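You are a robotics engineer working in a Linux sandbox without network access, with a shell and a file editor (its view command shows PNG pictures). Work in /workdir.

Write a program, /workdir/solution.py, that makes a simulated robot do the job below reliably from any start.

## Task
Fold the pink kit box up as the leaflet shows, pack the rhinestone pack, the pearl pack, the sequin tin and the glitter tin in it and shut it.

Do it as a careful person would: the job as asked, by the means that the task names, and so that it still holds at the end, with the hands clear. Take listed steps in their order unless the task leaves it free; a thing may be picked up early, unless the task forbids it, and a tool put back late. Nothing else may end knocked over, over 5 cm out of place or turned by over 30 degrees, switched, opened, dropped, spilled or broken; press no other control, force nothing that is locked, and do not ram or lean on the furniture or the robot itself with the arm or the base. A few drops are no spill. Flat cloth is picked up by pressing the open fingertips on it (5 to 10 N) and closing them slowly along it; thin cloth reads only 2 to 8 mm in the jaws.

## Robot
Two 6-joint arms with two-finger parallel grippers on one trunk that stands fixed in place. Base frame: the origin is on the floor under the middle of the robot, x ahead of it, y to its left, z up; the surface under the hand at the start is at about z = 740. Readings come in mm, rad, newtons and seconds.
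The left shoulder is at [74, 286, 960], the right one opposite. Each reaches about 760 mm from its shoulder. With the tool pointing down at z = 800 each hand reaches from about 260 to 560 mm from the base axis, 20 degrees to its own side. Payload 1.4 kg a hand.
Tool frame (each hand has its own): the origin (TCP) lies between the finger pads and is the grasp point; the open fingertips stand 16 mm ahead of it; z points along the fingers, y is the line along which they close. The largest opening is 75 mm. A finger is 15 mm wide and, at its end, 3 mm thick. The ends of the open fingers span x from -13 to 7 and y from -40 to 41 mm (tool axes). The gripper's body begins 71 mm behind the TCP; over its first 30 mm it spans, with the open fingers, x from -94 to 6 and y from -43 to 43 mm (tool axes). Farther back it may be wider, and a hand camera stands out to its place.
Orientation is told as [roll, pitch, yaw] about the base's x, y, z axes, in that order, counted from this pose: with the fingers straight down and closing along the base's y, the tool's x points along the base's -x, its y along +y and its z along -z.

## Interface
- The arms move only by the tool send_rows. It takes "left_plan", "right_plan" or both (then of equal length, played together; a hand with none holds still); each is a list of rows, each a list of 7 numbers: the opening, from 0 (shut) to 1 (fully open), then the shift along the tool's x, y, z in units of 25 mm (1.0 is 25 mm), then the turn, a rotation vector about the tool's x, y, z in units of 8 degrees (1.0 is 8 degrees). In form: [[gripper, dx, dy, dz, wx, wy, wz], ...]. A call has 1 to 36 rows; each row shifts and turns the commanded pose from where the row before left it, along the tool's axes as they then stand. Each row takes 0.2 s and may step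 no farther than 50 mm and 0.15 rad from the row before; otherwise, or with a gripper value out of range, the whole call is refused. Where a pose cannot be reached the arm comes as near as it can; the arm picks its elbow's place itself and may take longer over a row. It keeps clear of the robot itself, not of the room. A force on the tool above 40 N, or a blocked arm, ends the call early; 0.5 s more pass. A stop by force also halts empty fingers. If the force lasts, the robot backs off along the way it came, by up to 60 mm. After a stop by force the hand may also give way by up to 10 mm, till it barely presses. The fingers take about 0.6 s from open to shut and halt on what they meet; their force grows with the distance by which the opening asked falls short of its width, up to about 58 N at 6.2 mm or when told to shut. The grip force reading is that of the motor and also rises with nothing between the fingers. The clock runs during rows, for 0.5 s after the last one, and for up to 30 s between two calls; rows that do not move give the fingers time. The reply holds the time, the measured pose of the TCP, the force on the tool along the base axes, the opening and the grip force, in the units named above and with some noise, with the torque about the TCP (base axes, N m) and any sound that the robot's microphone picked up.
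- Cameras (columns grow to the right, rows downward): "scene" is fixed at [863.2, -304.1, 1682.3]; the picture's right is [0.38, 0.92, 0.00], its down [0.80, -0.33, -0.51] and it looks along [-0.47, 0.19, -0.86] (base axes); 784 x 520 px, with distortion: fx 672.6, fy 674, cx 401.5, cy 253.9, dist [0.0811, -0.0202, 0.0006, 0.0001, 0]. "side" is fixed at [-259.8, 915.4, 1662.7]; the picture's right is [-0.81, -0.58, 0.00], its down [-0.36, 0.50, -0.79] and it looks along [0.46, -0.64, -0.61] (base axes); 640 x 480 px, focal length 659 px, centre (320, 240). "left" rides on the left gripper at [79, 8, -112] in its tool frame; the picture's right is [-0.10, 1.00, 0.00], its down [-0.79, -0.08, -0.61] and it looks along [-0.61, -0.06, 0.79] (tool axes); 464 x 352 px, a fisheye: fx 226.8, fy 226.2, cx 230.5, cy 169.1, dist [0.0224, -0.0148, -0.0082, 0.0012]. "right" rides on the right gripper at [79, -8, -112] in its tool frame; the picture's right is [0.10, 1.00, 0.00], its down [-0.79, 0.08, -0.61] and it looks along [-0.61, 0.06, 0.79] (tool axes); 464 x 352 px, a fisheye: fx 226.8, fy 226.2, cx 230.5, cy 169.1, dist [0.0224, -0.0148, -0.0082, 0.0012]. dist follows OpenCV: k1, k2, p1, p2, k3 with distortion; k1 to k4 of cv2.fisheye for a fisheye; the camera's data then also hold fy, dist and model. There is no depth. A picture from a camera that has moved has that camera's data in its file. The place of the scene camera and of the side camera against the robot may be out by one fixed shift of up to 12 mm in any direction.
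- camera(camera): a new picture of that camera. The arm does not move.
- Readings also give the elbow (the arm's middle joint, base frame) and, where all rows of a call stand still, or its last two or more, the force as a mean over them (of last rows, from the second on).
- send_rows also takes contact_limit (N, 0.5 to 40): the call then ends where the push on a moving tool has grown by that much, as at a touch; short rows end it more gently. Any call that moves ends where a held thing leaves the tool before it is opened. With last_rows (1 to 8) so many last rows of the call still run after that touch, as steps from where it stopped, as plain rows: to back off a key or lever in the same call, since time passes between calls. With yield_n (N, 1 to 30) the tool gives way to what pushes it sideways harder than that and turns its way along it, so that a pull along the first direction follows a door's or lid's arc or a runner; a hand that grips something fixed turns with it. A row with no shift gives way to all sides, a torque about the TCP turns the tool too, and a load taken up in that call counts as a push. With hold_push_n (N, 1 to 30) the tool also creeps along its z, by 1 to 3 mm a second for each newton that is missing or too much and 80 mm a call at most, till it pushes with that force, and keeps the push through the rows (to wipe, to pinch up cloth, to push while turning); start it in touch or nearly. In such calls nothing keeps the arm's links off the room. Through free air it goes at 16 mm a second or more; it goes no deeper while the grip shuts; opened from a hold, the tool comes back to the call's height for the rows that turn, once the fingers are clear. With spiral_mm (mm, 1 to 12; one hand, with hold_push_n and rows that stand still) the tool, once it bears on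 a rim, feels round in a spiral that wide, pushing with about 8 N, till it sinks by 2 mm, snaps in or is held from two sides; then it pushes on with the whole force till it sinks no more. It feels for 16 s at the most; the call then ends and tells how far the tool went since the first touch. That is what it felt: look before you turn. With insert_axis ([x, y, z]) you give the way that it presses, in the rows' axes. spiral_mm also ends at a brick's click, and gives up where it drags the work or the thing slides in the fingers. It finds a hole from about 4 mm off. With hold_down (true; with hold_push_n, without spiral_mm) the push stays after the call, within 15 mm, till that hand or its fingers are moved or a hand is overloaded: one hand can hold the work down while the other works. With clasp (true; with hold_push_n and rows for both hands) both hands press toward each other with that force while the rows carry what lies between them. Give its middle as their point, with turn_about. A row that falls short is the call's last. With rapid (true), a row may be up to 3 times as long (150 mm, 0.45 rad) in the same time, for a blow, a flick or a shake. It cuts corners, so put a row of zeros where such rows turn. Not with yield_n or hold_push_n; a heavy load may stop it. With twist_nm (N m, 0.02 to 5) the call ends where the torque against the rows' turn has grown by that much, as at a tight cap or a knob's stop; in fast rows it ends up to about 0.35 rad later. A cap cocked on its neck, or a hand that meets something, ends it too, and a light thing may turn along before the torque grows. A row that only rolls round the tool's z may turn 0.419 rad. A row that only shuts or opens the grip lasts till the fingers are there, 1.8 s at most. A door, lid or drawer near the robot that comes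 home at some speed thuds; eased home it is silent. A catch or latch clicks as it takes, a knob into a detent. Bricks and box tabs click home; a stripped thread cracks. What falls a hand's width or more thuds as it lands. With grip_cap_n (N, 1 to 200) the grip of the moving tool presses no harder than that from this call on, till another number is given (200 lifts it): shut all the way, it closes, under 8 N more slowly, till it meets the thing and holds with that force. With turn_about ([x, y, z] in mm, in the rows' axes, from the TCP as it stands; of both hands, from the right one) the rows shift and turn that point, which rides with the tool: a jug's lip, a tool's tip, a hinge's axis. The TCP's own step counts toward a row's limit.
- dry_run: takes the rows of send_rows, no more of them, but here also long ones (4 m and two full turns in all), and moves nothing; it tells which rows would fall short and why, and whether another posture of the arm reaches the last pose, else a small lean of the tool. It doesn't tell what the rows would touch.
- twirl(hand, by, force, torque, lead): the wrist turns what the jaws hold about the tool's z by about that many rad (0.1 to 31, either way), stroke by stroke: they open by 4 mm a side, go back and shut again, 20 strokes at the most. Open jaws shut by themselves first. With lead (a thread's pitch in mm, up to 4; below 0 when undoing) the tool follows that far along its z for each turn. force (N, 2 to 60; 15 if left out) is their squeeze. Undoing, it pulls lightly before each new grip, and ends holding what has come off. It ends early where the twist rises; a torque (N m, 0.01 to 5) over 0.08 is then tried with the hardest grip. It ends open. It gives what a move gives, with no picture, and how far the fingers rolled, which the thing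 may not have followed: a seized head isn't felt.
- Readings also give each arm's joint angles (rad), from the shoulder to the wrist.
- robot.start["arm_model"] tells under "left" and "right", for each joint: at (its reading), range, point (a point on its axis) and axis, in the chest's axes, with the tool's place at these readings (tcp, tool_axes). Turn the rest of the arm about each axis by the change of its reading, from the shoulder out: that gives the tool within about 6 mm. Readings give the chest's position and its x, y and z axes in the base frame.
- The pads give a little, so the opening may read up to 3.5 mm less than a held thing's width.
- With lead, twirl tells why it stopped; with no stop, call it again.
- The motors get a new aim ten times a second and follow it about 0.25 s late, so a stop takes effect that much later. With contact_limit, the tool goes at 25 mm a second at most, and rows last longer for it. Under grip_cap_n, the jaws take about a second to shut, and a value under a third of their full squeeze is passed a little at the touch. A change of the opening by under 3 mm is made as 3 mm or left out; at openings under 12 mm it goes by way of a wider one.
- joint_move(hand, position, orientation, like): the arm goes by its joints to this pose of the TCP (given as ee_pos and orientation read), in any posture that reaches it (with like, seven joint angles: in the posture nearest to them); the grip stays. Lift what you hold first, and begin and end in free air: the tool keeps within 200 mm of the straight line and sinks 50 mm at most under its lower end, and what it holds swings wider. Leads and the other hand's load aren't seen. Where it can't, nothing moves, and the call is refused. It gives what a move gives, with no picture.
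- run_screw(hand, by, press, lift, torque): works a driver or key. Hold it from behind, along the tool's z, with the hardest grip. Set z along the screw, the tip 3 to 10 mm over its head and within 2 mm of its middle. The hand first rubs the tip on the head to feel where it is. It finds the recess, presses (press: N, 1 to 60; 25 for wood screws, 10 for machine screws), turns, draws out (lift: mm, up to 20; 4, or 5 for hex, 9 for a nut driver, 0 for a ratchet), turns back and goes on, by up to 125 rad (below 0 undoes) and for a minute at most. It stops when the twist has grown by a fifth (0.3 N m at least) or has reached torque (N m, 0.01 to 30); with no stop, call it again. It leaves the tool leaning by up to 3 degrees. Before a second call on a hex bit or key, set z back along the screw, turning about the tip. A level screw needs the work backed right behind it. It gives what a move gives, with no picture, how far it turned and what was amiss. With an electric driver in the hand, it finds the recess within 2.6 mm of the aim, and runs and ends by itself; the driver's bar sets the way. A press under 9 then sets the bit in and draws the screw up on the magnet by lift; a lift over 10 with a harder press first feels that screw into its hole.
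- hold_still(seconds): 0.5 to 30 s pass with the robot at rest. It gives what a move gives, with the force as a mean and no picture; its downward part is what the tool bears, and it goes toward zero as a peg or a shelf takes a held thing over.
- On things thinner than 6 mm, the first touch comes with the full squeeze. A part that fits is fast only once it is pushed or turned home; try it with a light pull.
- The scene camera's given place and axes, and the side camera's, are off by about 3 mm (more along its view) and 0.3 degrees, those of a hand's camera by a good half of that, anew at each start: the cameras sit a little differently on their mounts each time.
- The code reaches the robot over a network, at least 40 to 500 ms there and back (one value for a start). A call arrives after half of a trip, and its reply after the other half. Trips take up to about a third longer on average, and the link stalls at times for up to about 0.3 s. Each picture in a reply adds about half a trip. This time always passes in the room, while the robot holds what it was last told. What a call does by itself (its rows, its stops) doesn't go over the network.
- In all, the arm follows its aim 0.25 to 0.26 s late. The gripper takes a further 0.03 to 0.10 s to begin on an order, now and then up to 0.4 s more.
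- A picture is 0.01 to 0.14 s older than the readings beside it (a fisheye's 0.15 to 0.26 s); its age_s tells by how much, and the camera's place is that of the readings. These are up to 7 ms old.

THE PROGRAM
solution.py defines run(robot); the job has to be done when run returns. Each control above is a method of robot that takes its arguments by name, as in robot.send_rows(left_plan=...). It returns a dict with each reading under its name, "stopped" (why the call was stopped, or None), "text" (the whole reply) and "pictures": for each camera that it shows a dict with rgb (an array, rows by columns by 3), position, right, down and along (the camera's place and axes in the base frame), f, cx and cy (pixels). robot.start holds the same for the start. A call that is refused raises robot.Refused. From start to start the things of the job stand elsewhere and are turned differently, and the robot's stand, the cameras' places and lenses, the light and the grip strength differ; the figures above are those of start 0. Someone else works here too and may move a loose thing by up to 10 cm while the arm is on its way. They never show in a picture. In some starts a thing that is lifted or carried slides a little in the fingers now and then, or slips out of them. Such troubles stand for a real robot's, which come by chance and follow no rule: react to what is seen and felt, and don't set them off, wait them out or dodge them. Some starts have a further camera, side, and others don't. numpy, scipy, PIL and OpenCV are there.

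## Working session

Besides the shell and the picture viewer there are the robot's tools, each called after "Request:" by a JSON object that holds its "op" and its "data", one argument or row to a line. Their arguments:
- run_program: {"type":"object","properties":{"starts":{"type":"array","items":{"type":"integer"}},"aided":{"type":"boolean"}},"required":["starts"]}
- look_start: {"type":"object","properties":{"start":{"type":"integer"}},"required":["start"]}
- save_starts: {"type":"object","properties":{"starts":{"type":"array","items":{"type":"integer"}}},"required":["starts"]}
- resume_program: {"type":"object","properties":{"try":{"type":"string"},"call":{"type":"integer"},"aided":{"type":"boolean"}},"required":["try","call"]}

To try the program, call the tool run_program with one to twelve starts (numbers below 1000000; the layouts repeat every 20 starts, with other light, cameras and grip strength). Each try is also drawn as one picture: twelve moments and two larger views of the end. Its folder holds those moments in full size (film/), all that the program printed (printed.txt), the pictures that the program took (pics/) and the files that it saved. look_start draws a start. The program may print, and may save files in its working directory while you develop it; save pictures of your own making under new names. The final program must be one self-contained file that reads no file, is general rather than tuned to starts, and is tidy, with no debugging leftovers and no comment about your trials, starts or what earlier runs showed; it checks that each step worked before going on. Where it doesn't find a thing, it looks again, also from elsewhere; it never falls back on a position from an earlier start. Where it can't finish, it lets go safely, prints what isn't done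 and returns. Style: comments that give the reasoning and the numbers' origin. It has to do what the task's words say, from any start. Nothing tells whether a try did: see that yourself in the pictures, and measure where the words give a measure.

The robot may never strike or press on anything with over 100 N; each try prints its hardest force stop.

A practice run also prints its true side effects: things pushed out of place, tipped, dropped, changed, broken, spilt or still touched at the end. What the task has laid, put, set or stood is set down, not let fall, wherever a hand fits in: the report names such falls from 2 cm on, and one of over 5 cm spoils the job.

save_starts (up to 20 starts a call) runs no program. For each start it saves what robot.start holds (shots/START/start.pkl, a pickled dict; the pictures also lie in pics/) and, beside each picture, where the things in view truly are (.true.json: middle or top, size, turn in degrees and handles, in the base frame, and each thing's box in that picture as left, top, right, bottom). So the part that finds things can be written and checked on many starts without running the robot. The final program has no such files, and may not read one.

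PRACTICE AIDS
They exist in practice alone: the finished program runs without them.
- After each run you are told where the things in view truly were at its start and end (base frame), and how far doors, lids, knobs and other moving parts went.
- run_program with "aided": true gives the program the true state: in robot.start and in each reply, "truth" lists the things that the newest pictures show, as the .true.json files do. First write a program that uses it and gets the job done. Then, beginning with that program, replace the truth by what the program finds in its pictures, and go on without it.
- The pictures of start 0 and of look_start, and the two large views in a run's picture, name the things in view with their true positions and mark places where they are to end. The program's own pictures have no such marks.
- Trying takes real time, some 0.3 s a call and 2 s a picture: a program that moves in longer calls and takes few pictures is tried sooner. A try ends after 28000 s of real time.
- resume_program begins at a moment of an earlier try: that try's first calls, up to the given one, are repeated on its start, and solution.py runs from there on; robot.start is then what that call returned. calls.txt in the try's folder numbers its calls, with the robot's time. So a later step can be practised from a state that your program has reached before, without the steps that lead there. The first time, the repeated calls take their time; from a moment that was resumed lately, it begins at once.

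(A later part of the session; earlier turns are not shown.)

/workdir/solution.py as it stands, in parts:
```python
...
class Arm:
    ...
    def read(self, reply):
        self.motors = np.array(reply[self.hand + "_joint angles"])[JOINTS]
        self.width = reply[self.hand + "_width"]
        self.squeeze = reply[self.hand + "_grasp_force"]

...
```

```bash
cd /workdir && cat mk.sh && ./mk.sh final && wc -l solution.py && python -c "import ast;ast.parse(open('solution.py').read())" && md5sum solution.py
```

```text
#!/bin/bash
# usage: mk.sh [extra.py|-] [checkpoint.pkl ...] ; UNTIL='step name' ; mk.sh final -> clean program
cat src/*.py > final.py
if [ "$1" = final ]; then cp final.py solution.py; else
cat final.py devw.py > solution.py
[ -n "$1" -a "$1" != - ] && cat $1 >> solution.py
shift
if [ -n "$1" ]; then echo "CK=[" >> solution.py; for c in "$@"; do echo "'$(base64 -w0 $c)'," >> solution.py; done; echo "]" >> solution.py; fi
[ -n "$UNTIL" ] && echo "UNTIL='$UNTIL'" >> solution.py
fi
python3 -m py_compile solution.py
2310 solution.py
c9127a6e835629d892016f6a4085080b  solution.py
```

```bash
cd /workdir && ls runs | tail -20; for d in runs/091_start*; do echo == $d; grep -n -i -E "straighten|STOP|Done|again|retry" $d/log.txt | cut -c1-200 | head -40; done
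```

```text
085_start99
086_start99
087_start90
088_start99
089_start100
089_start101
089_start102
089_start103
089_start104
089_start105
089_start106
089_start107
089_start108
089_start109
089_start110
089_start111
091_start101
091_start103
091_start104
091_start108
== runs/091_start101
7:[175 247s] STOP stopped in row 2 (left hand): the force on the tool passed its limit at 40 N (the readings are from after the stop); the commanded pose is now the measured one @ lift<fold<fold_<rais
69:[635 1333s]  plan straighten: l 8 right side
71:[655 1393s] STOP stopped in row 4 (right hand): the held thing left the tool; the commanded pose is now the measured one @ move<over<lock_front<run
72:[659 1399s] STOP stopped in row 4 (right hand): the held thing left the tool; the commanded pose is now the measured one @ move<over<lock_front<run
73:[660 1399s] STOP stopped (right hand): the held thing left the tool; the commanded pose is now the measured one @ play<move<over<lock_front
96:[839 1738s] STOP stopped (left hand): the force on the tool passed its limit at 40 N (the readings are from after the stop); the commanded pose is now the measured one @ fold<fold_<raise_flap<run
97:[840 1739s] STOP stopped in row 1 (left hand): the held thing left the tool; the commanded pose is now the measured one @ fold<fold_<raise_flap<run
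98:[842 1740s] letting go: stopped in row 1 (left hand): the held thing left the tool; the commanded pose is now the measured one
164:[1143 2381s] ALL DONE
== runs/091_start103
9:[209 368s] STOP stopped in row 6 (left hand): the force on the tool passed its limit at 40 N (the readings are from after the stop); the commanded pose is now the measured one @ fold<fold_<raise_fla
10:[211 371s] letting go: stopped in row 6 (left hand): the force on the tool passed its limit at 40 N (the readings are from after the stop); the commanded pose is now the measured one
59:[555 1307s]  plan straighten: l 4 right side
61:[574 1365s] STOP stopped in row 4 (right hand): the held thing left the tool; the commanded pose is now the measured one @ move<over<lock_front<run
68:[633 1492s] STOP stopped in row 1 (left hand): the held thing left the tool; the commanded pose is now the measured one @ fold<fold_<raise_flap<run
69:[635 1495s] letting go: stopped in row 1 (left hand): the held thing left the tool; the commanded pose is now the measured one
71:[657 1536s] STOP stopped in row 5 (left hand): the held thing left the tool; the commanded pose is now the measured one @ lift<fold<fold_<raise_flap
96:[864 1970s] STOP stopped in row 5 (left hand): the held thing left the tool; the commanded pose is now the measured one @ lift<fold<fold_<raise_flap
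150:[1084 2496s] ALL DONE
== runs/091_start104
27:[370 600s] STOP stopped in row 4 (left hand): the held thing left the tool; the commanded pose is now the measured one @ fold<fold_<raise_flap<raise_sides
28:[372 602s] letting go: stopped in row 4 (left hand): the held thing left the tool; the commanded pose is now the measured one
30:[397 647s] STOP stopped in row 4 (left hand): the held thing left the tool; the commanded pose is now the measured one @ fold<fold_<raise_flap<raise_sides
31:[399 649s] letting go: stopped in row 4 (left hand): the held thing left the tool; the commanded pose is now the measured one
65:[626 1271s]  plan straighten: l 0 right side
70:[659 1348s] STOP stopped in row 4 (right hand): the held thing left the tool; the commanded pose is now the measured one @ move<over<lock_front<run
77:[722 1470s] STOP stopped in row 4 (left hand): the held thing left the tool; the commanded pose is now the measured one @ fold<fold_<raise_flap<run
78:[724 1472s] letting go: stopped in row 4 (left hand): the held thing left the tool; the commanded pose is now the measured one
95:[868 1724s] STOP stopped in row 3 (left hand): the held thing left the tool; the commanded pose is now the measured one @ bend_over<fold<fold_<raise_flap
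113:[996 1960s] STOP stopped in row 3 (left hand): the held thing left the tool; the commanded pose is now the measured one @ lift<fold<fold_<raise_flap
116:[1017 1992s] STOP stopped in row 3 (left hand): the held thing left the tool; the commanded pose is now the measured one @ lift<fold<fold_<raise_flap
137:[1108 2174s] STOP stopped in row 7 (left hand): the held thing left the tool; the commanded pose is now the measured one @ travel<carry<pack<run
138:[1110 2176s] letting go: stopped in row 7 (left hand): the held thing left the tool; the commanded pose is now the measured one
147:[1134 2231s] STOP stopped in row 5 (left hand): the held thing left the tool; the commanded pose is now the measured one @ travel<carry<pack<run
148:[1136 2233s] letting go: stopped in row 5 (left hand): the held thing left the tool; the commanded pose is now the measured one
160:[1164 2284s] STOP stopped in row 20 (right hand): the held thing left the tool; the commanded pose is now the measured one @ travel<carry<pack<run
161:[1166 2286s] letting go: stopped in row 20 (right hand): the held thing left the tool; the commanded pose is now the measured one
193:[1302 2607s] ALL DONE
== runs/091_start108
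55:[554 1183s]  plan straighten: l 3 right side
57:[572 1238s] STOP stopped in row 4 (right hand): the held thing left the tool; the commanded pose is now the measured one @ move<over<lock_front<run
58:[576 1244s] STOP stopped in row 4 (right hand): the held thing left the tool; the commanded pose is now the measured one @ move<over<lock_front<run
79:[765 1576s] STOP stopped in row 5 (left hand): the held thing left the tool; the commanded pose is now the measured one @ lift<fold<fold_<raise_flap
82:[792 1625s] STOP stopped in row 3 (left hand): the held thing left the tool; the commanded pose is now the measured one @ fold<fold_<raise_flap<run
83:[794 1627s] letting go: stopped in row 3 (left hand): the held thing left the tool; the commanded pose is now the measured one
102:[962 1929s] STOP stopped in row 3 (left hand): the held thing left the tool; the commanded pose is now the measured one @ lift<fold<fold_<raise_flap
151:[1174 2393s] ALL DONE
```

```bash
cd /workdir && cp solution.py final_092.py && cp -r src src_092
```

```text
(no output)
```

Request:
{"op": "run_program", "data": {
  "starts": [112,113,114,115,116,117,118,119,120,121,122,123],
  "aided": false
}}

```text
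start 112: the program ran to its end; ended at 2200 s after 1030 calls; force stops 0; side effects: none; picture: runs/092_start112/film.png
truly, at the start (base frame, mm): pink kit box middle [326.0, 94.0, 750.0], turned 0.0 degrees; rhinestone pack middle [318.0, -343.0, 758.0], turned -109.0 degrees; pink kit box inside top [326.0, 96.0, 752.0], turned 0.0 degrees; pearl pack middle [212.0, -263.0, 758.0], turned -25.0 degrees; sequin tin middle [458.0, -101.0, 758.0], turned 158.0 degrees; glitter tin middle [403.0, -201.0, 758.0], turned -61.0 degrees; pink kit box left side middle [218.0, 94.0, 750.0], turned to -0.0 degrees (shut 90.0, open 0.0); teal project board middle [326.0, 96.0, 744.0], turned -90.0 degrees; pink kit box left front ear middle [219.0, -19.0, 750.0], turned to -0.0 degrees (shut 90.0, open 0.0); pink kit box front wall middle [327.0, -19.0, 750.0], turned to -0.0 degrees (shut 90.0, open 0.0); pink kit box wall top middle [327.0, -49.0, 750.0], turned to -0.0 degrees (shut 90.0, open 0.0); pink kit box inner wall middle [327.0, -78.0, 750.0], turned to -0.0 degrees (shut 90.0, open 0.0); pink kit box left back ear middle [218.0, 206.0, 750.0], turned to 0.0 degrees (shut 90.0, open 0.0); pink kit box back wall middle [326.0, 207.0, 750.0], turned to -0.0 degrees (shut 90.0, open 0.0); pink kit box right side middle [434.0, 95.0, 750.0], turned to -0.0 degrees (shut 90.0, open 0.0); pink kit box right front ear middle [435.0, -18.0, 750.0], turned to -0.0 degrees (shut 90.0, open 0.0)
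truly, at the end (base frame, mm): pink kit box middle [342.0, 60.0, 750.0], turned 3.0 degrees; pink kit box inside top [342.0, 62.0, 752.0], turned 3.0 degrees; pink kit box back wall middle [337.0, 147.0, 777.0], turned to 87.8 degrees (shut 90.0, open 0.0); pink kit box right back ear middle [390.0, 146.0, 777.0], turned to 89.5 degrees (shut 90.0, open 0.0); teal project board middle [326.0, 96.0, 744.0], turned -90.0 degrees; pink kit box wall top middle [347.0, -23.0, 804.0], turned to 80.8 degrees (shut 90.0, open 0.0); pink kit box lid middle [342.0, 67.0, 800.0], turned to 94.6 degrees (shut 90.0, open 0.0); pink kit box front wall middle [347.0, -27.0, 777.0], turned to 89.5 degrees (shut 90.0, open 0.0); pink kit box inner wall middle [347.0, -20.0, 778.0], turned to 98.4 degrees (shut 90.0, open 0.0); pink kit box left lid wing middle [265.0, 60.0, 779.0], turned to 89.1 degrees (shut 90.0, open 0.0); pink kit box lid flap middle [347.0, -15.0, 775.0], turned to 85.2 degrees (shut 90.0, open 0.0); pink kit box left side middle [261.0, 55.0, 777.0], turned to 89.7 degrees (shut 90.0, open 0.0); pink kit box right lid wing middle [418.0, 69.0, 779.0], turned to 93.0 degrees (shut 90.0, open 0.0); pink kit box right side middle [424.0, 65.0, 777.0], turned to 89.7 degrees (shut 90.0, open 0.0)
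truly, parts that move: pink kit box left side turns from 90 (shut) to 0 (open) degrees: -0 at the start, -0 to 140.2 on the way, 89.7 at the end; pink kit box left front ear turns from 90 (shut) to 0 (open) degrees: -0 at the start, -11.6 to 156.7 on the way, 89.6 at the end; pink kit box front wall turns from 90 (shut) to 0 (open) degrees: -0 at the start, -0.1 to 90.6 on the way, 89.5 at the end; pink kit box wall top turns from 90 (shut) to 0 (open) degrees: -0 at the start, -0.3 to 96 on the way, 80.8 at the end; pink kit box inner wall turns from 90 (shut) to 0 (open) degrees: -0 at the start, -0 to 102.5 on the way, 98.4 at the end; pink kit box left back ear turns from 90 (shut) to 0 (open) degrees: 0 at the start, -11.6 to 158.7 on the way, 89.8 at the end; pink kit box back wall turns from 90 (shut) to 0 (open) degrees: -0 at the start, -1.6 to 90.5 on the way, 87.8 at the end; pink kit box right side turns from 90 (shut) to 0 (open) degrees: -0 at the start, -0 to 145.8 on the way, 89.7 at the end
Done: finding the blank
Done: making room
Done: the sides
Done: the ears
Done: the front wall
Done: the inner wall
Done: the lid flap
letting go: stopped in row 4 (left hand): the held thing left the tool; the commanded pose is now the measured one
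Done: the left lid wing
Done: the right lid wing
Done: packing the rhinestone pack
Done: packing the pearl pack
Done: packing the sequin tin
Done: packing the glitter tin
Done: shutting the lid

start 113: the program ran to its end; ended at 2363 s after 1226 calls; force stops 0; side effects: none; picture: runs/092_start113/film.png
truly, at the start (base frame, mm): pink kit box middle [482.0, 85.0, 750.0], turned -1.0 degrees; rhinestone pack middle [495.0, -371.0, 754.0], turned 96.0 degrees; pink kit box inside top [482.0, 87.0, 752.0], turned -1.0 degrees; pearl pack middle [601.0, -332.0, 758.0], turned -74.0 degrees; sequin tin middle [356.0, -104.0, 758.0], turned -71.0 degrees; glitter tin middle [622.0, -206.0, 758.0], turned 113.0 degrees; pink kit box left side middle [374.0, 87.0, 750.0], turned to -0.0 degrees (shut 90.0, open 0.0); pink kit box left front ear middle [372.0, -25.0, 750.0], turned to -0.0 degrees (shut 90.0, open 0.0); pink kit box left back ear middle [377.0, 200.0, 750.0], turned to 0.0 degrees (shut 90.0, open 0.0); pink kit box front wall middle [480.0, -28.0, 750.0], turned to -0.0 degrees (shut 90.0, open 0.0); teal project board middle [482.0, 87.0, 744.0], turned -91.0 degrees; pink kit box wall top middle [479.0, -58.0, 750.0], turned to -0.0 degrees (shut 90.0, open 0.0); pink kit box inner wall middle [478.0, -88.0, 750.0], turned to 0.0 degrees (shut 90.0, open 0.0); pink kit box back wall middle [485.0, 198.0, 750.0], turned to -0.0 degrees (shut 90.0, open 0.0); pink kit box left lid wing middle [389.0, 312.0, 750.0], turned to 0.0 degrees (shut 90.0, open 0.0); pink kit box right side middle [590.0, 83.0, 750.0], turned to -0.0 degrees (shut 90.0, open 0.0)
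truly, at the end (base frame, mm): pink kit box middle [405.0, 59.0, 750.0], turned 10.0 degrees; rhinestone pack middle [375.0, 24.0, 761.0], turned -171.0 degrees; pink kit box inside top [405.0, 61.0, 752.0], turned 10.0 degrees; pearl pack middle [364.0, 89.0, 761.0], turned 10.0 degrees; sequin tin middle [437.0, 36.0, 761.0], turned 89.0 degrees; glitter tin middle [426.0, 96.0, 761.0], turned -117.0 degrees; pink kit box back wall middle [389.0, 145.0, 777.0], turned to 87.8 degrees (shut 90.0, open 0.0); pink kit box left back ear middle [339.0, 132.0, 777.0], turned to 89.9 degrees (shut 90.0, open 0.0); pink kit box right back ear middle [442.0, 150.0, 777.0], turned to 89.9 degrees (shut 90.0, open 0.0); pink kit box left front ear middle [368.0, -32.0, 777.0], turned to 89.6 degrees (shut 90.0, open 0.0); pink kit box lid middle [404.0, 66.0, 800.0], turned to 94.5 degrees (shut 90.0, open 0.0); pink kit box wall top middle [420.0, -23.0, 804.0], turned to 82.8 degrees (shut 90.0, open 0.0); pink t-shirt middle [537.0, 690.0, 762.0], its own corners (two of the hem, then the upper outer ends) [[486.0, 667.0, 743.0], [541.0, 696.0, 742.0], [569.0, 628.0, 741.0], [493.0, 805.0, 741.0]], the middle of its top edge [582.0, 725.0, 742.0], 22% lying open; pink kit box left lid wing middle [328.0, 50.0, 779.0], turned to 88.4 degrees (shut 90.0, open 0.0); pink kit box front wall middle [421.0, -26.0, 777.0], turned to 89.5 degrees (shut 90.0, open 0.0); pink kit box left side middle [325.0, 44.0, 777.0], turned to 89.7 degrees (shut 90.0, open 0.0)
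truly, parts that move: pink kit box left side turns from 90 (shut) to 0 (open) degrees: -0 at the start, -0 to 140.2 on the way, 89.7 at the end; pink kit box left front ear turns from 90 (shut) to 0 (open) degrees: -0 at the start, -11.6 to 158 on the way, 89.6 at the end; pink kit box left back ear turns from 90 (shut) to 0 (open) degrees: 0 at the start, -11.6 to 162.1 on the way, 89.9 at the end; pink kit box front wall turns from 90 (shut) to 0 (open) degrees: -0 at the start, -0.2 to 90.7 on the way, 89.5 at the end; pink kit box wall top turns from 90 (shut) to 0 (open) degrees: -0 at the start, -0.3 to 97.2 on the way, 82.8 at the end; pink kit box inner wall turns from 90 (shut) to 0 (open) degrees: 0 at the start, 0 to 109.7 on the way, 96.3 at the end; pink kit box back wall turns from 90 (shut) to 0 (open) degrees: -0 at the start, -1.9 to 90.6 on the way, 87.8 at the end; pink kit box left lid wing turns from 90 (shut) to 0 (open) degrees: 0 at the start, 0 to 148.9 on the way, 88.4 at the end
Done: finding the blank
Done: making room
letting go: the left arm does not reach [441. 120. 774.]
letting go: the left arm does not reach [483. 147. 775.]
letting go: no arm can pinch the left side
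Done: the sides
Done: the ears
Done: the front wall
Done: the inner wall
Done: the lid flap
Done: the left lid wing
Done: the right lid wing
Done: packing the rhinestone pack
Done: packing the pearl pack
Done: packing the sequin tin
Done: packing the glitter tin
Done: shutting the lid

start 114: the program ran to its end; ended at 2427 s after 1171 calls; force stops 1, the hardest at 40 N; side effects: none; picture: runs/092_start114/film.png
truly, at the start (base frame, mm): pink kit box middle [322.0, 184.0, 750.0], turned 0.0 degrees; rhinestone pack middle [266.0, -251.0, 758.0], turned 14.0 degrees; pink kit box inside top [322.0, 186.0, 752.0], turned 0.0 degrees; pearl pack middle [352.0, -157.0, 758.0], turned -177.0 degrees; sequin tin middle [262.0, -146.0, 758.0], turned 162.0 degrees; glitter tin middle [480.0, -151.0, 758.0], turned -158.0 degrees; pink kit box front wall middle [322.0, 71.0, 750.0], turned to -0.0 degrees (shut 90.0, open 0.0); pink kit box wall top middle [322.0, 41.0, 750.0], turned to -0.0 degrees (shut 90.0, open 0.0); pink kit box inner wall middle [322.0, 11.0, 750.0], turned to -0.0 degrees (shut 90.0, open 0.0); teal project board middle [322.0, 186.0, 744.0], turned -90.0 degrees; pink kit box right front ear middle [430.0, 71.0, 750.0], turned to -0.0 degrees (shut 90.0, open 0.0); pink kit box left front ear middle [214.0, 72.0, 750.0], turned to -0.0 degrees (shut 90.0, open 0.0); pink kit box right side middle [430.0, 184.0, 750.0], turned to -0.0 degrees (shut 90.0, open 0.0); pink kit box left side middle [214.0, 184.0, 750.0], turned to -0.0 degrees (shut 90.0, open 0.0); pink kit box back wall middle [322.0, 297.0, 750.0], turned to -0.0 degrees (shut 90.0, open 0.0); pink kit box right back ear middle [430.0, 296.0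, 750.0], turned to 0.0 degrees (shut 90.0, open 0.0)
truly, at the end (base frame, mm): pink kit box middle [397.0, 59.0, 750.0], turned 1.0 degrees; rhinestone pack middle [365.0, 27.0, 761.0], turned -179.0 degrees; pink kit box inside top [397.0, 61.0, 752.0], turned 1.0 degrees; pearl pack middle [365.0, 95.0, 761.0], turned -180.0 degrees; sequin tin middle [427.0, 97.0, 761.0], turned 43.0 degrees; glitter tin middle [428.0, 28.0, 761.0], turned -157.0 degrees; teal project board middle [322.0, 185.0, 744.0], turned -90.0 degrees; pink kit box left back ear middle [344.0, 142.0, 777.0], turned to 89.6 degrees (shut 90.0, open 0.0); pink kit box back wall middle [396.0, 147.0, 777.0], turned to 87.7 degrees (shut 90.0, open 0.0); pink kit box right back ear middle [448.0, 143.0, 777.0], turned to 89.5 degrees (shut 90.0, open 0.0); pink kit box left front ear middle [346.0, -25.0, 777.0], turned to 89.6 degrees (shut 90.0, open 0.0); pink kit box wall top middle [398.0, -25.0, 804.0], turned to 84.4 degrees (shut 90.0, open 0.0); pink kit box front wall middle [398.0, -28.0, 777.0], turned to 89.5 degrees (shut 90.0, open 0.0); pink kit box inner wall middle [398.0, -21.0, 778.0], turned to 94.8 degrees (shut 90.0, open 0.0); pink kit box left lid wing middle [320.0, 63.0, 779.0], turned to 89.0 degrees (shut 90.0, open 0.0); pink kit box lid middle [397.0, 66.0, 800.0], turned to 94.6 degrees (shut 90.0, open 0.0)
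truly, parts that move: pink kit box front wall turns from 90 (shut) to 0 (open) degrees: -0 at the start, -0 to 90.6 on the way, 89.5 at the end; pink kit box wall top turns from 90 (shut) to 0 (open) degrees: -0 at the start, -0.4 to 97.9 on the way, 84.4 at the end; pink kit box inner wall turns from 90 (shut) to 0 (open) degrees: -0 at the start, -0 to 109.4 on the way, 94.8 at the end; pink kit box right front ear turns from 90 (shut) to 0 (open) degrees: -0 at the start, -18.8 to 157.6 on the way, 89.6 at the end; pink kit box left front ear turns from 90 (shut) to 0 (open) degrees: -0 at the start, -9.6 to 152.4 on the way, 89.6 at the end; pink kit box right side turns from 90 (shut) to 0 (open) degrees: -0 at the start, -0 to 144.7 on the way, 89.7 at the end; pink kit box left side turns from 90 (shut) to 0 (open) degrees: -0 at the start, -0 to 139.3 on the way, 89.7 at the end; pink kit box back wall turns from 90 (shut) to 0 (open) degrees: -0 at the start, -2 to 90.5 on the way, 87.7 at the end
Done: finding the blank
Done: making room
Done: the sides
Done: the ears
Done: the front wall
Done: the inner wall
Done: the lid flap
Done: the left lid wing
Done: the right lid wing
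Done: packing the rhinestone pack
Done: packing the pearl pack
Done: packing the sequin tin
Done: packing the glitter tin
Done: shutting the lid

start 115: the program ran to its end; ended at 2088 s after 1078 calls; force stops 3, the hardest at 40 N; side effects: none; picture: runs/092_start115/film.png
truly, at the start (base frame, mm): pink kit box middle [384.0, 194.0, 750.0], turned 0.0 degrees; rhinestone pack middle [464.0, -261.0, 755.0], turned -58.0 degrees; pink kit box inside top [384.0, 195.0, 752.0], turned 0.0 degrees; pearl pack middle [342.0, -219.0, 758.0], turned 148.0 degrees; sequin tin middle [516.0, -17.0, 758.0], turned -41.0 degrees; glitter tin middle [284.0, -95.0, 758.0], turned 142.0 degrees; pink kit box left front ear middle [275.0, 81.0, 750.0], turned to -0.0 degrees (shut 90.0, open 0.0); pink kit box front wall middle [383.0, 80.0, 750.0], turned to -0.0 degrees (shut 90.0, open 0.0); pink kit box wall top middle [383.0, 51.0, 750.0], turned to -0.0 degrees (shut 90.0, open 0.0); pink kit box inner wall middle [383.0, 21.0, 750.0], turned to 0.0 degrees (shut 90.0, open 0.0); pink kit box left side middle [275.0, 194.0, 750.0], turned to -0.0 degrees (shut 90.0, open 0.0); teal project board middle [384.0, 195.0, 744.0], turned -90.0 degrees; pink kit box right front ear middle [491.0, 81.0, 750.0], turned to -0.0 degrees (shut 90.0, open 0.0); pink kit box right side middle [492.0, 193.0, 750.0], turned to -0.0 degrees (shut 90.0, open 0.0); pink kit box left back ear middle [276.0, 306.0, 750.0], turned to 0.0 degrees (shut 90.0, open 0.0); pink kit box back wall middle [384.0, 307.0, 750.0], turned to -0.0 degrees (shut 90.0, open 0.0)
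truly, at the end (base frame, mm): pink kit box middle [408.0, 26.0, 750.0], turned 15.0 degrees; rhinestone pack middle [381.0, -12.0, 761.0], turned 15.0 degrees; pink kit box inside top [407.0, 28.0, 752.0], turned 15.0 degrees; pearl pack middle [363.0, 52.0, 761.0], turned -164.0 degrees; sequin tin middle [443.0, 4.0, 761.0], turned 124.0 degrees; glitter tin middle [426.0, 75.0, 761.0], turned 37.0 degrees; teal project board middle [384.0, 195.0, 744.0], turned -90.0 degrees; pink kit box back wall middle [384.0, 110.0, 777.0], turned to 87.9 degrees (shut 90.0, open 0.0); pink kit box wall top middle [430.0, -55.0, 804.0], turned to 83.9 degrees (shut 90.0, open 0.0); pink kit box right back ear middle [436.0, 119.0, 777.0], turned to 91.5 degrees (shut 90.0, open 0.0); pink kit box front wall middle [430.0, -58.0, 777.0], turned to 89.5 degrees (shut 90.0, open 0.0); pink kit box left back ear middle [335.0, 92.0, 777.0], turned to 91.3 degrees (shut 90.0, open 0.0); pink kit box inner wall middle [429.0, -51.0, 778.0], turned to 95.2 degrees (shut 90.0, open 0.0); pink kit box left side middle [329.0, 4.0, 777.0], turned to 89.7 degrees (shut 90.0, open 0.0); pink kit box left lid wing middle [332.0, 10.0, 779.0], turned to 89.5 degrees (shut 90.0, open 0.0); pink t-shirt middle [437.0, 790.0, 762.0], its own corners (two of the hem, then the upper outer ends) [[386.0, 767.0, 743.0], [441.0, 796.0, 742.0], [469.0, 728.0, 741.0], [393.0, 905.0, 741.0]], the middle of its top edge [482.0, 825.0, 742.0], 22% lying open
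truly, parts that move: pink kit box left front ear turns from 90 (shut) to 0 (open) degrees: -0 at the start, -12.5 to 158.7 on the way, 89.6 at the end; pink kit box front wall turns from 90 (shut) to 0 (open) degrees: -0 at the start, -0.1 to 90.7 on the way, 89.5 at the end; pink kit box wall top turns from 90 (shut) to 0 (open) degrees: -0 at the start, -0.5 to 96.9 on the way, 83.9 at the end; pink kit box inner wall turns from 90 (shut) to 0 (open) degrees: 0 at the start, 0 to 111.1 on the way, 95.2 at the end; pink kit box left side turns from 90 (shut) to 0 (open) degrees: -0 at the start, -0 to 140.7 on the way, 89.7 at the end; pink kit box right front ear turns from 90 (shut) to 0 (open) degrees: -0 at the start, -27.8 to 156 on the way, 89.6 at the end; pink kit box right side turns from 90 (shut) to 0 (open) degrees: -0 at the start, -0 to 148.3 on the way, 89.8 at the end; pink kit box left back ear turns from 90 (shut) to 0 (open) degrees: 0 at the start, -12.5 to 157.1 on the way, 91.3 at the end
Done: finding the blank
Done: making room
letting go: stopped in row 1 (left hand): the held thing left the tool; the commanded pose is now the measured one
Done: the sides
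Done: the ears
Done: the front wall
Done: the inner wall
Done: the lid flap
Done: the left lid wing
Done: the right lid wing
Done: packing the rhinestone pack
Done: packing the pearl pack
Done: packing the sequin tin
Done: packing the glitter tin
letting go: stopped in row 12 (right hand): the held thing left the tool; the commanded pose is now the measured one
Done: shutting the lid

start 116: the program ran to its end; ended at 2390 s after 1238 calls; force stops 0; side effects: none; picture: runs/092_start116/film.png
truly, at the start (base frame, mm): pink kit box middle [446.0, 139.0, 750.0], turned -3.0 degrees; rhinestone pack middle [332.0, -139.0, 758.0], turned 150.0 degrees; pink kit box inside top [446.0, 140.0, 752.0], turned -3.0 degrees; pearl pack middle [547.0, -126.0, 758.0], turned -88.0 degrees; sequin tin middle [463.0, -105.0, 758.0], turned 135.0 degrees; glitter tin middle [320.0, -42.0, 758.0], turned 156.0 degrees; pink kit box left side middle [338.0, 144.0, 750.0], turned to -0.0 degrees (shut 90.0, open 0.0); pink kit box left back ear middle [343.0, 257.0, 750.0], turned to 0.0 degrees (shut 90.0, open 0.0); pink kit box left front ear middle [332.0, 32.0, 750.0], turned to -0.0 degrees (shut 90.0, open 0.0); teal project board middle [425.0, 99.0, 744.0], turned -90.0 degrees; pink kit box back wall middle [451.0, 252.0, 750.0], turned to -0.0 degrees (shut 90.0, open 0.0); pink kit box front wall middle [440.0, 26.0, 750.0], turned to -0.0 degrees (shut 90.0, open 0.0); pink kit box wall top middle [438.0, -4.0, 750.0], turned to -0.0 degrees (shut 90.0, open 0.0); pink kit box left lid wing middle [359.0, 368.0, 750.0], turned to 0.0 degrees (shut 90.0, open 0.0); pink kit box inner wall middle [437.0, -34.0, 750.0], turned to 0.0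 degrees (shut 90.0, open 0.0); pink kit box right side middle [554.0, 133.0, 750.0], turned to -0.0 degrees (shut 90.0, open 0.0)
truly, at the end (base frame, mm): pink kit box middle [353.0, 76.0, 750.0], turned 4.0 degrees; rhinestone pack middle [322.0, 46.0, 761.0], turned -177.0 degrees; pink kit box inside top [353.0, 78.0, 752.0], turned 4.0 degrees; pearl pack middle [380.0, 115.0, 761.0], turned 4.0 degrees; sequin tin middle [319.0, 113.0, 761.0], turned -71.0 degrees; glitter tin middle [382.0, 52.0, 761.0], turned 159.0 degrees; pink kit box back wall middle [347.0, 164.0, 777.0], turned to 87.7 degrees (shut 90.0, open 0.0); pink kit box left back ear middle [295.0, 156.0, 777.0], turned to 89.5 degrees (shut 90.0, open 0.0); pink kit box right back ear middle [400.0, 163.0, 777.0], turned to 89.5 degrees (shut 90.0, open 0.0); pink kit box lid middle [353.0, 83.0, 800.0], turned to 94.6 degrees (shut 90.0, open 0.0); pink t-shirt middle [487.0, 690.0, 762.0], its own corners (two of the hem, then the upper outer ends) [[436.0, 667.0, 743.0], [491.0, 696.0, 742.0], [519.0, 628.0, 741.0], [443.0, 805.0, 741.0]], the middle of its top edge [532.0, 725.0, 742.0], 22% lying open; pink kit box left lid wing middle [275.0, 75.0, 779.0], turned to 88.1 degrees (shut 90.0, open 0.0); pink kit box left side middle [272.0, 71.0, 777.0], turned to 89.7 degrees (shut 90.0, open 0.0); pink kit box right lid wing middle [428.0, 86.0, 779.0], turned to 94.3 degrees (shut 90.0, open 0.0); teal project board middle [425.0, 99.0, 744.0], turned -90.0 degrees; pink kit box wall top middle [359.0, -7.0, 804.0], turned to 88.5 degrees (shut 90.0, open 0.0)
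truly, parts that move: pink kit box left side turns from 90 (shut) to 0 (open) degrees: -0 at the start, -0 to 137.6 on the way, 89.7 at the end; pink kit box left back ear turns from 90 (shut) to 0 (open) degrees: 0 at the start, -6 to 159.6 on the way, 89.5 at the end; pink kit box left front ear turns from 90 (shut) to 0 (open) degrees: -0 at the start, -6 to 153.3 on the way, 89.6 at the end; pink kit box back wall turns from 90 (shut) to 0 (open) degrees: -0 at the start, -1.8 to 90.5 on the way, 87.7 at the end; pink kit box front wall turns from 90 (shut) to 0 (open) degrees: -0 at the start, -0 to 90.6 on the way, 89.5 at the end; pink kit box wall top turns from 90 (shut) to 0 (open) degrees: -0 at the start, -0.4 to 97.8 on the way, 88.5 at the end; pink kit box left lid wing turns from 90 (shut) to 0 (open) degrees: 0 at the start, 0 to 146.7 on the way, 88.1 at the end; pink kit box inner wall turns from 90 (shut) to 0 (open) degrees: 0 at the start, 0 to 100.6 on the way, 90.7 at the end
Done: finding the blank
Done: making room
letting go: the left arm does not reach [423. 177. 774.]
Done: the sides
Done: the ears
Done: the front wall
Done: the inner wall
Done: the lid flap
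Done: the left lid wing
Done: the right lid wing
Done: packing the rhinestone pack
Done: packing the pearl pack
Done: packing the sequin tin
Done: packing the glitter tin
Done: shutting the lid

start 117: the program ran to its end; ended at 2147 s after 1105 calls; force stops 0; side effects: none; picture: runs/092_start117/film.png
truly, at the start (base frame, mm): pink kit box middle [430.0, 88.0, 750.0], turned 0.0 degrees; rhinestone pack middle [417.0, -209.0, 758.0], turned -67.0 degrees; pink kit box inside top [430.0, 90.0, 752.0], turned 0.0 degrees; pearl pack middle [392.0, -367.0, 755.0], turned -145.0 degrees; sequin tin middle [514.0, -203.0, 758.0], turned -36.0 degrees; glitter tin middle [295.0, -295.0, 758.0], turned 129.0 degrees; pink kit box left front ear middle [322.0, -24.0, 750.0], turned to -0.0 degrees (shut 90.0, open 0.0); pink kit box left side middle [322.0, 88.0, 750.0], turned to -0.0 degrees (shut 90.0, open 0.0); pink kit box front wall middle [430.0, -25.0, 750.0], turned to -0.0 degrees (shut 90.0, open 0.0); pink kit box wall top middle [430.0, -55.0, 750.0], turned to -0.0 degrees (shut 90.0, open 0.0); teal project board middle [430.0, 90.0, 744.0], turned -90.0 degrees; pink kit box inner wall middle [430.0, -84.0, 750.0], turned to 0.0 degrees (shut 90.0, open 0.0); pink kit box left back ear middle [322.0, 201.0, 750.0], turned to 0.0 degrees (shut 90.0, open 0.0); pink kit box back wall middle [430.0, 202.0, 750.0], turned to -0.0 degrees (shut 90.0, open 0.0); pink kit box right front ear middle [538.0, -24.0, 750.0], turned to -0.0 degrees (shut 90.0, open 0.0); pink kit box right side middle [538.0, 88.0, 750.0], turned to -0.0 degrees (shut 90.0, open 0.0)
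truly, at the end (base frame, mm): pink kit box middle [367.0, 31.0, 750.0], turned 4.0 degrees; pink kit box inside top [367.0, 33.0, 752.0], turned 4.0 degrees; pink kit box back wall middle [361.0, 119.0, 777.0], turned to 87.8 degrees (shut 90.0, open 0.0); pink kit box wall top middle [373.0, -52.0, 804.0], turned to 80.7 degrees (shut 90.0, open 0.0); pink kit box front wall middle [373.0, -55.0, 777.0], turned to 89.5 degrees (shut 90.0, open 0.0); pink kit box right back ear middle [414.0, 118.0, 777.0], turned to 89.5 degrees (shut 90.0, open 0.0); pink t-shirt middle [487.0, 690.0, 762.0], its own corners (two of the hem, then the upper outer ends) [[436.0, 667.0, 743.0], [491.0, 696.0, 742.0], [519.0, 628.0, 741.0], [443.0, 805.0, 741.0]], the middle of its top edge [532.0, 725.0, 742.0], 22% lying open; pink kit box inner wall middle [372.0, -48.0, 778.0], turned to 98.4 degrees (shut 90.0, open 0.0); pink kit box lid flap middle [372.0, -44.0, 775.0], turned to 85.2 degrees (shut 90.0, open 0.0); teal project board middle [430.0, 90.0, 744.0], turned -90.0 degrees; pink kit box lid middle [367.0, 38.0, 800.0], turned to 94.6 degrees (shut 90.0, open 0.0); pink kit box left lid wing middle [289.0, 30.0, 779.0], turned to 88.1 degrees (shut 90.0, open 0.0); pink kit box left side middle [286.0, 26.0, 777.0], turned to 89.7 degrees (shut 90.0, open 0.0); pink kit box right lid wing middle [442.0, 41.0, 779.0], turned to 93.1 degrees (shut 90.0, open 0.0); pink kit box right side middle [449.0, 37.0, 777.0], turned to 89.7 degrees (shut 90.0, open 0.0)
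truly, parts that move: pink kit box left front ear turns from 90 (shut) to 0 (open) degrees: -0 at the start, -11.3 to 157.3 on the way, 89.6 at the end; pink kit box left side turns from 90 (shut) to 0 (open) degrees: -0 at the start, -0 to 140.1 on the way, 89.7 at the end; pink kit box front wall turns from 90 (shut) to 0 (open) degrees: -0 at the start, -0.1 to 90.6 on the way, 89.5 at the end; pink kit box wall top turns from 90 (shut) to 0 (open) degrees: -0 at the start, -0.4 to 96.9 on the way, 80.7 at the end; pink kit box inner wall turns from 90 (shut) to 0 (open) degrees: 0 at the start, 0 to 111.1 on the way, 98.4 at the end; pink kit box left back ear turns from 90 (shut) to 0 (open) degrees: 0 at the start, -11.3 to 153.2 on the way, 89.8 at the end; pink kit box back wall turns from 90 (shut) to 0 (open) degrees: -0 at the start, -5.1 to 90.5 on the way, 87.8 at the end; pink kit box right front ear turns from 90 (shut) to 0 (open) degrees: -0 at the start, -24.7 to 155.2 on the way, 90 at the end
Done: finding the blank
Done: making room
letting go: the left arm does not reach [405. 123. 773.]
letting go: the left arm does not reach [439. 146. 775.]
letting go: the left arm does not reach [475. 155. 774.]
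letting go: no arm can pinch the left side
Done: the sides
Done: the ears
Done: the front wall
Done: the inner wall
Done: the lid flap
Done: the left lid wing
Done: the right lid wing
Done: packing the rhinestone pack
Done: packing the pearl pack
Done: packing the sequin tin
Done: packing the glitter tin
Done: shutting the lid

start 118: the program ran to its end; ended at 2212 s after 1104 calls; force stops 0; side effects: none; picture: runs/092_start118/film.png
truly, at the start (base frame, mm): pink kit box middle [393.0, 225.0, 750.0], turned -7.0 degrees; rhinestone pack middle [261.0, -137.0, 758.0], turned 84.0 degrees; pink kit box inside top [393.0, 226.0, 752.0], turned -7.0 degrees; pearl pack middle [508.0, -223.0, 758.0], turned -52.0 degrees; sequin tin middle [293.0, -289.0, 758.0], turned -67.0 degrees; glitter tin middle [487.0, -20.0, 758.0], turned -47.0 degrees; pink kit box left front ear middle [273.0, 125.0, 750.0], turned to -0.0 degrees (shut 90.0, open 0.0); pink kit box front wall middle [380.0, 112.0, 750.0], turned to -0.0 degrees (shut 90.0, open 0.0); pink kit box wall top middle [377.0, 82.0, 750.0], turned to -0.0 degrees (shut 90.0, open 0.0); teal project board middle [381.0, 145.0, 744.0], turned -89.0 degrees; pink kit box inner wall middle [373.0, 53.0, 750.0], turned to 0.0 degrees (shut 90.0, open 0.0); pink kit box left side middle [286.0, 237.0, 750.0], turned to -0.0 degrees (shut 90.0, open 0.0); pink kit box right front ear middle [488.0, 101.0, 750.0], turned to -0.0 degrees (shut 90.0, open 0.0); pink kit box right side middle [500.0, 212.0, 750.0], turned to -0.0 degrees (shut 90.0, open 0.0); pink kit box left back ear middle [299.0, 349.0, 750.0], turned to 0.0 degrees (shut 90.0, open 0.0); pink kit box back wall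 middle [406.0, 337.0, 750.0], turned to -0.0 degrees (shut 90.0, open 0.0)
truly, at the end (base frame, mm): pink kit box middle [392.0, 61.0, 750.0], turned -1.0 degrees; rhinestone pack middle [359.0, 37.0, 761.0], turned 179.0 degrees; pink kit box inside top [393.0, 62.0, 752.0], turned -1.0 degrees; pearl pack middle [356.0, 104.0, 761.0], turned -4.0 degrees; sequin tin middle [412.0, 31.0, 761.0], turned 23.0 degrees; glitter tin middle [420.0, 105.0, 761.0], turned -18.0 degrees; pink kit box left back ear middle [342.0, 145.0, 777.0], turned to 89.5 degrees (shut 90.0, open 0.0); pink kit box back wall middle [394.0, 148.0, 777.0], turned to 87.8 degrees (shut 90.0, open 0.0); teal project board middle [381.0, 144.0, 744.0], turned -89.0 degrees; pink kit box right back ear middle [446.0, 143.0, 777.0], turned to 89.5 degrees (shut 90.0, open 0.0); pink kit box wall top middle [391.0, -23.0, 804.0], turned to 79.0 degrees (shut 90.0, open 0.0); pink t-shirt middle [437.0, 740.0, 762.0], its own corners (two of the hem, then the upper outer ends) [[386.0, 717.0, 743.0], [441.0, 746.0, 742.0], [469.0, 678.0, 741.0], [393.0, 855.0, 741.0]], the middle of its top edge [482.0, 775.0, 742.0], 22% lying open; pink kit box front wall middle [391.0, -26.0, 777.0], turned to 89.6 degrees (shut 90.0, open 0.0); pink kit box inner wall middle [391.0, -19.0, 779.0], turned to 100.1 degrees (shut 90.0, open 0.0); pink kit box right front ear middle [443.0, -24.0, 777.0], turned to 89.6 degrees (shut 90.0, open 0.0); pink kit box left lid wing middle [316.0, 66.0, 779.0], turned to 92.0 degrees (shut 90.0, open 0.0)
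truly, parts that move: pink kit box left front ear turns from 90 (shut) to 0 (open) degrees: -0 at the start, -11.4 to 158.6 on the way, 89.6 at the end; pink kit box front wall turns from 90 (shut) to 0 (open) degrees: -0 at the start, -0.7 to 90.6 on the way, 89.6 at the end; pink kit box wall top turns from 90 (shut) to 0 (open) degrees: -0 at the start, -0.3 to 96.6 on the way, 79 at the end; pink kit box inner wall turns from 90 (shut) to 0 (open) degrees: 0 at the start, 0 to 110.4 on the way, 100.1 at the end; pink kit box left side turns from 90 (shut) to 0 (open) degrees: -0 at the start, -0 to 140.1 on the way, 89.7 at the end; pink kit box right front ear turns from 90 (shut) to 0 (open) degrees: -0 at the start, -27.9 to 154.3 on the way, 89.6 at the end; pink kit box right side turns from 90 (shut) to 0 (open) degrees: -0 at the start, -0 to 146.8 on the way, 89.7 at the end; pink kit box left back ear turns from 90 (shut) to 0 (open) degrees: 0 at the start, -11.3 to 156.3 on the way, 89.5 at the end
Done: finding the blank
Done: making room
Done: the sides
Done: the ears
Done: the front wall
Done: the inner wall
Done: the lid flap
Done: the left lid wing
Done: the right lid wing
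Done: packing the rhinestone pack
Done: packing the pearl pack
Done: packing the sequin tin
Done: packing the glitter tin
Done: shutting the lid

start 119: the program ran to its end; ended at 2353 s after 1208 calls; force stops 1, the hardest at 40 N; side effects: none; picture: runs/092_start119/film.png
truly, at the start (base frame, mm): pink kit box middle [422.0, 193.0, 750.0], turned 0.0 degrees; rhinestone pack middle [378.0, -250.0, 757.0], turned -17.0 degrees; pink kit box inside top [422.0, 194.0, 752.0], turned 0.0 degrees; pearl pack middle [481.0, -218.0, 758.0], turned 142.0 degrees; sequin tin middle [400.0, -75.0, 758.0], turned 63.0 degrees; glitter tin middle [290.0, -150.0, 758.0], turned -160.0 degrees; pink kit box left front ear middle [314.0, 80.0, 750.0], turned to -0.0 degrees (shut 90.0, open 0.0); pink kit box left side middle [314.0, 193.0, 750.0], turned to -0.0 degrees (shut 90.0, open 0.0); pink kit box front wall middle [422.0, 79.0, 750.0], turned to -0.0 degrees (shut 90.0, open 0.0); pink kit box wall top middle [422.0, 49.0, 750.0], turned to 0.0 degrees (shut 90.0, open 0.0); pink kit box inner wall middle [422.0, 20.0, 750.0], turned to 0.0 degrees (shut 90.0, open 0.0); teal project board middle [422.0, 194.0, 744.0], turned -90.0 degrees; pink kit box left back ear middle [314.0, 305.0, 750.0], turned to 0.0 degrees (shut 90.0, open 0.0); pink kit box right front ear middle [530.0, 80.0, 750.0], turned to -0.0 degrees (shut 90.0, open 0.0); pink kit box back wall middle [422.0, 306.0, 750.0], turned to -0.0 degrees (shut 90.0, open 0.0); pink kit box right side middle [530.0, 192.0, 750.0], turned to -0.0 degrees (shut 90.0, open 0.0)
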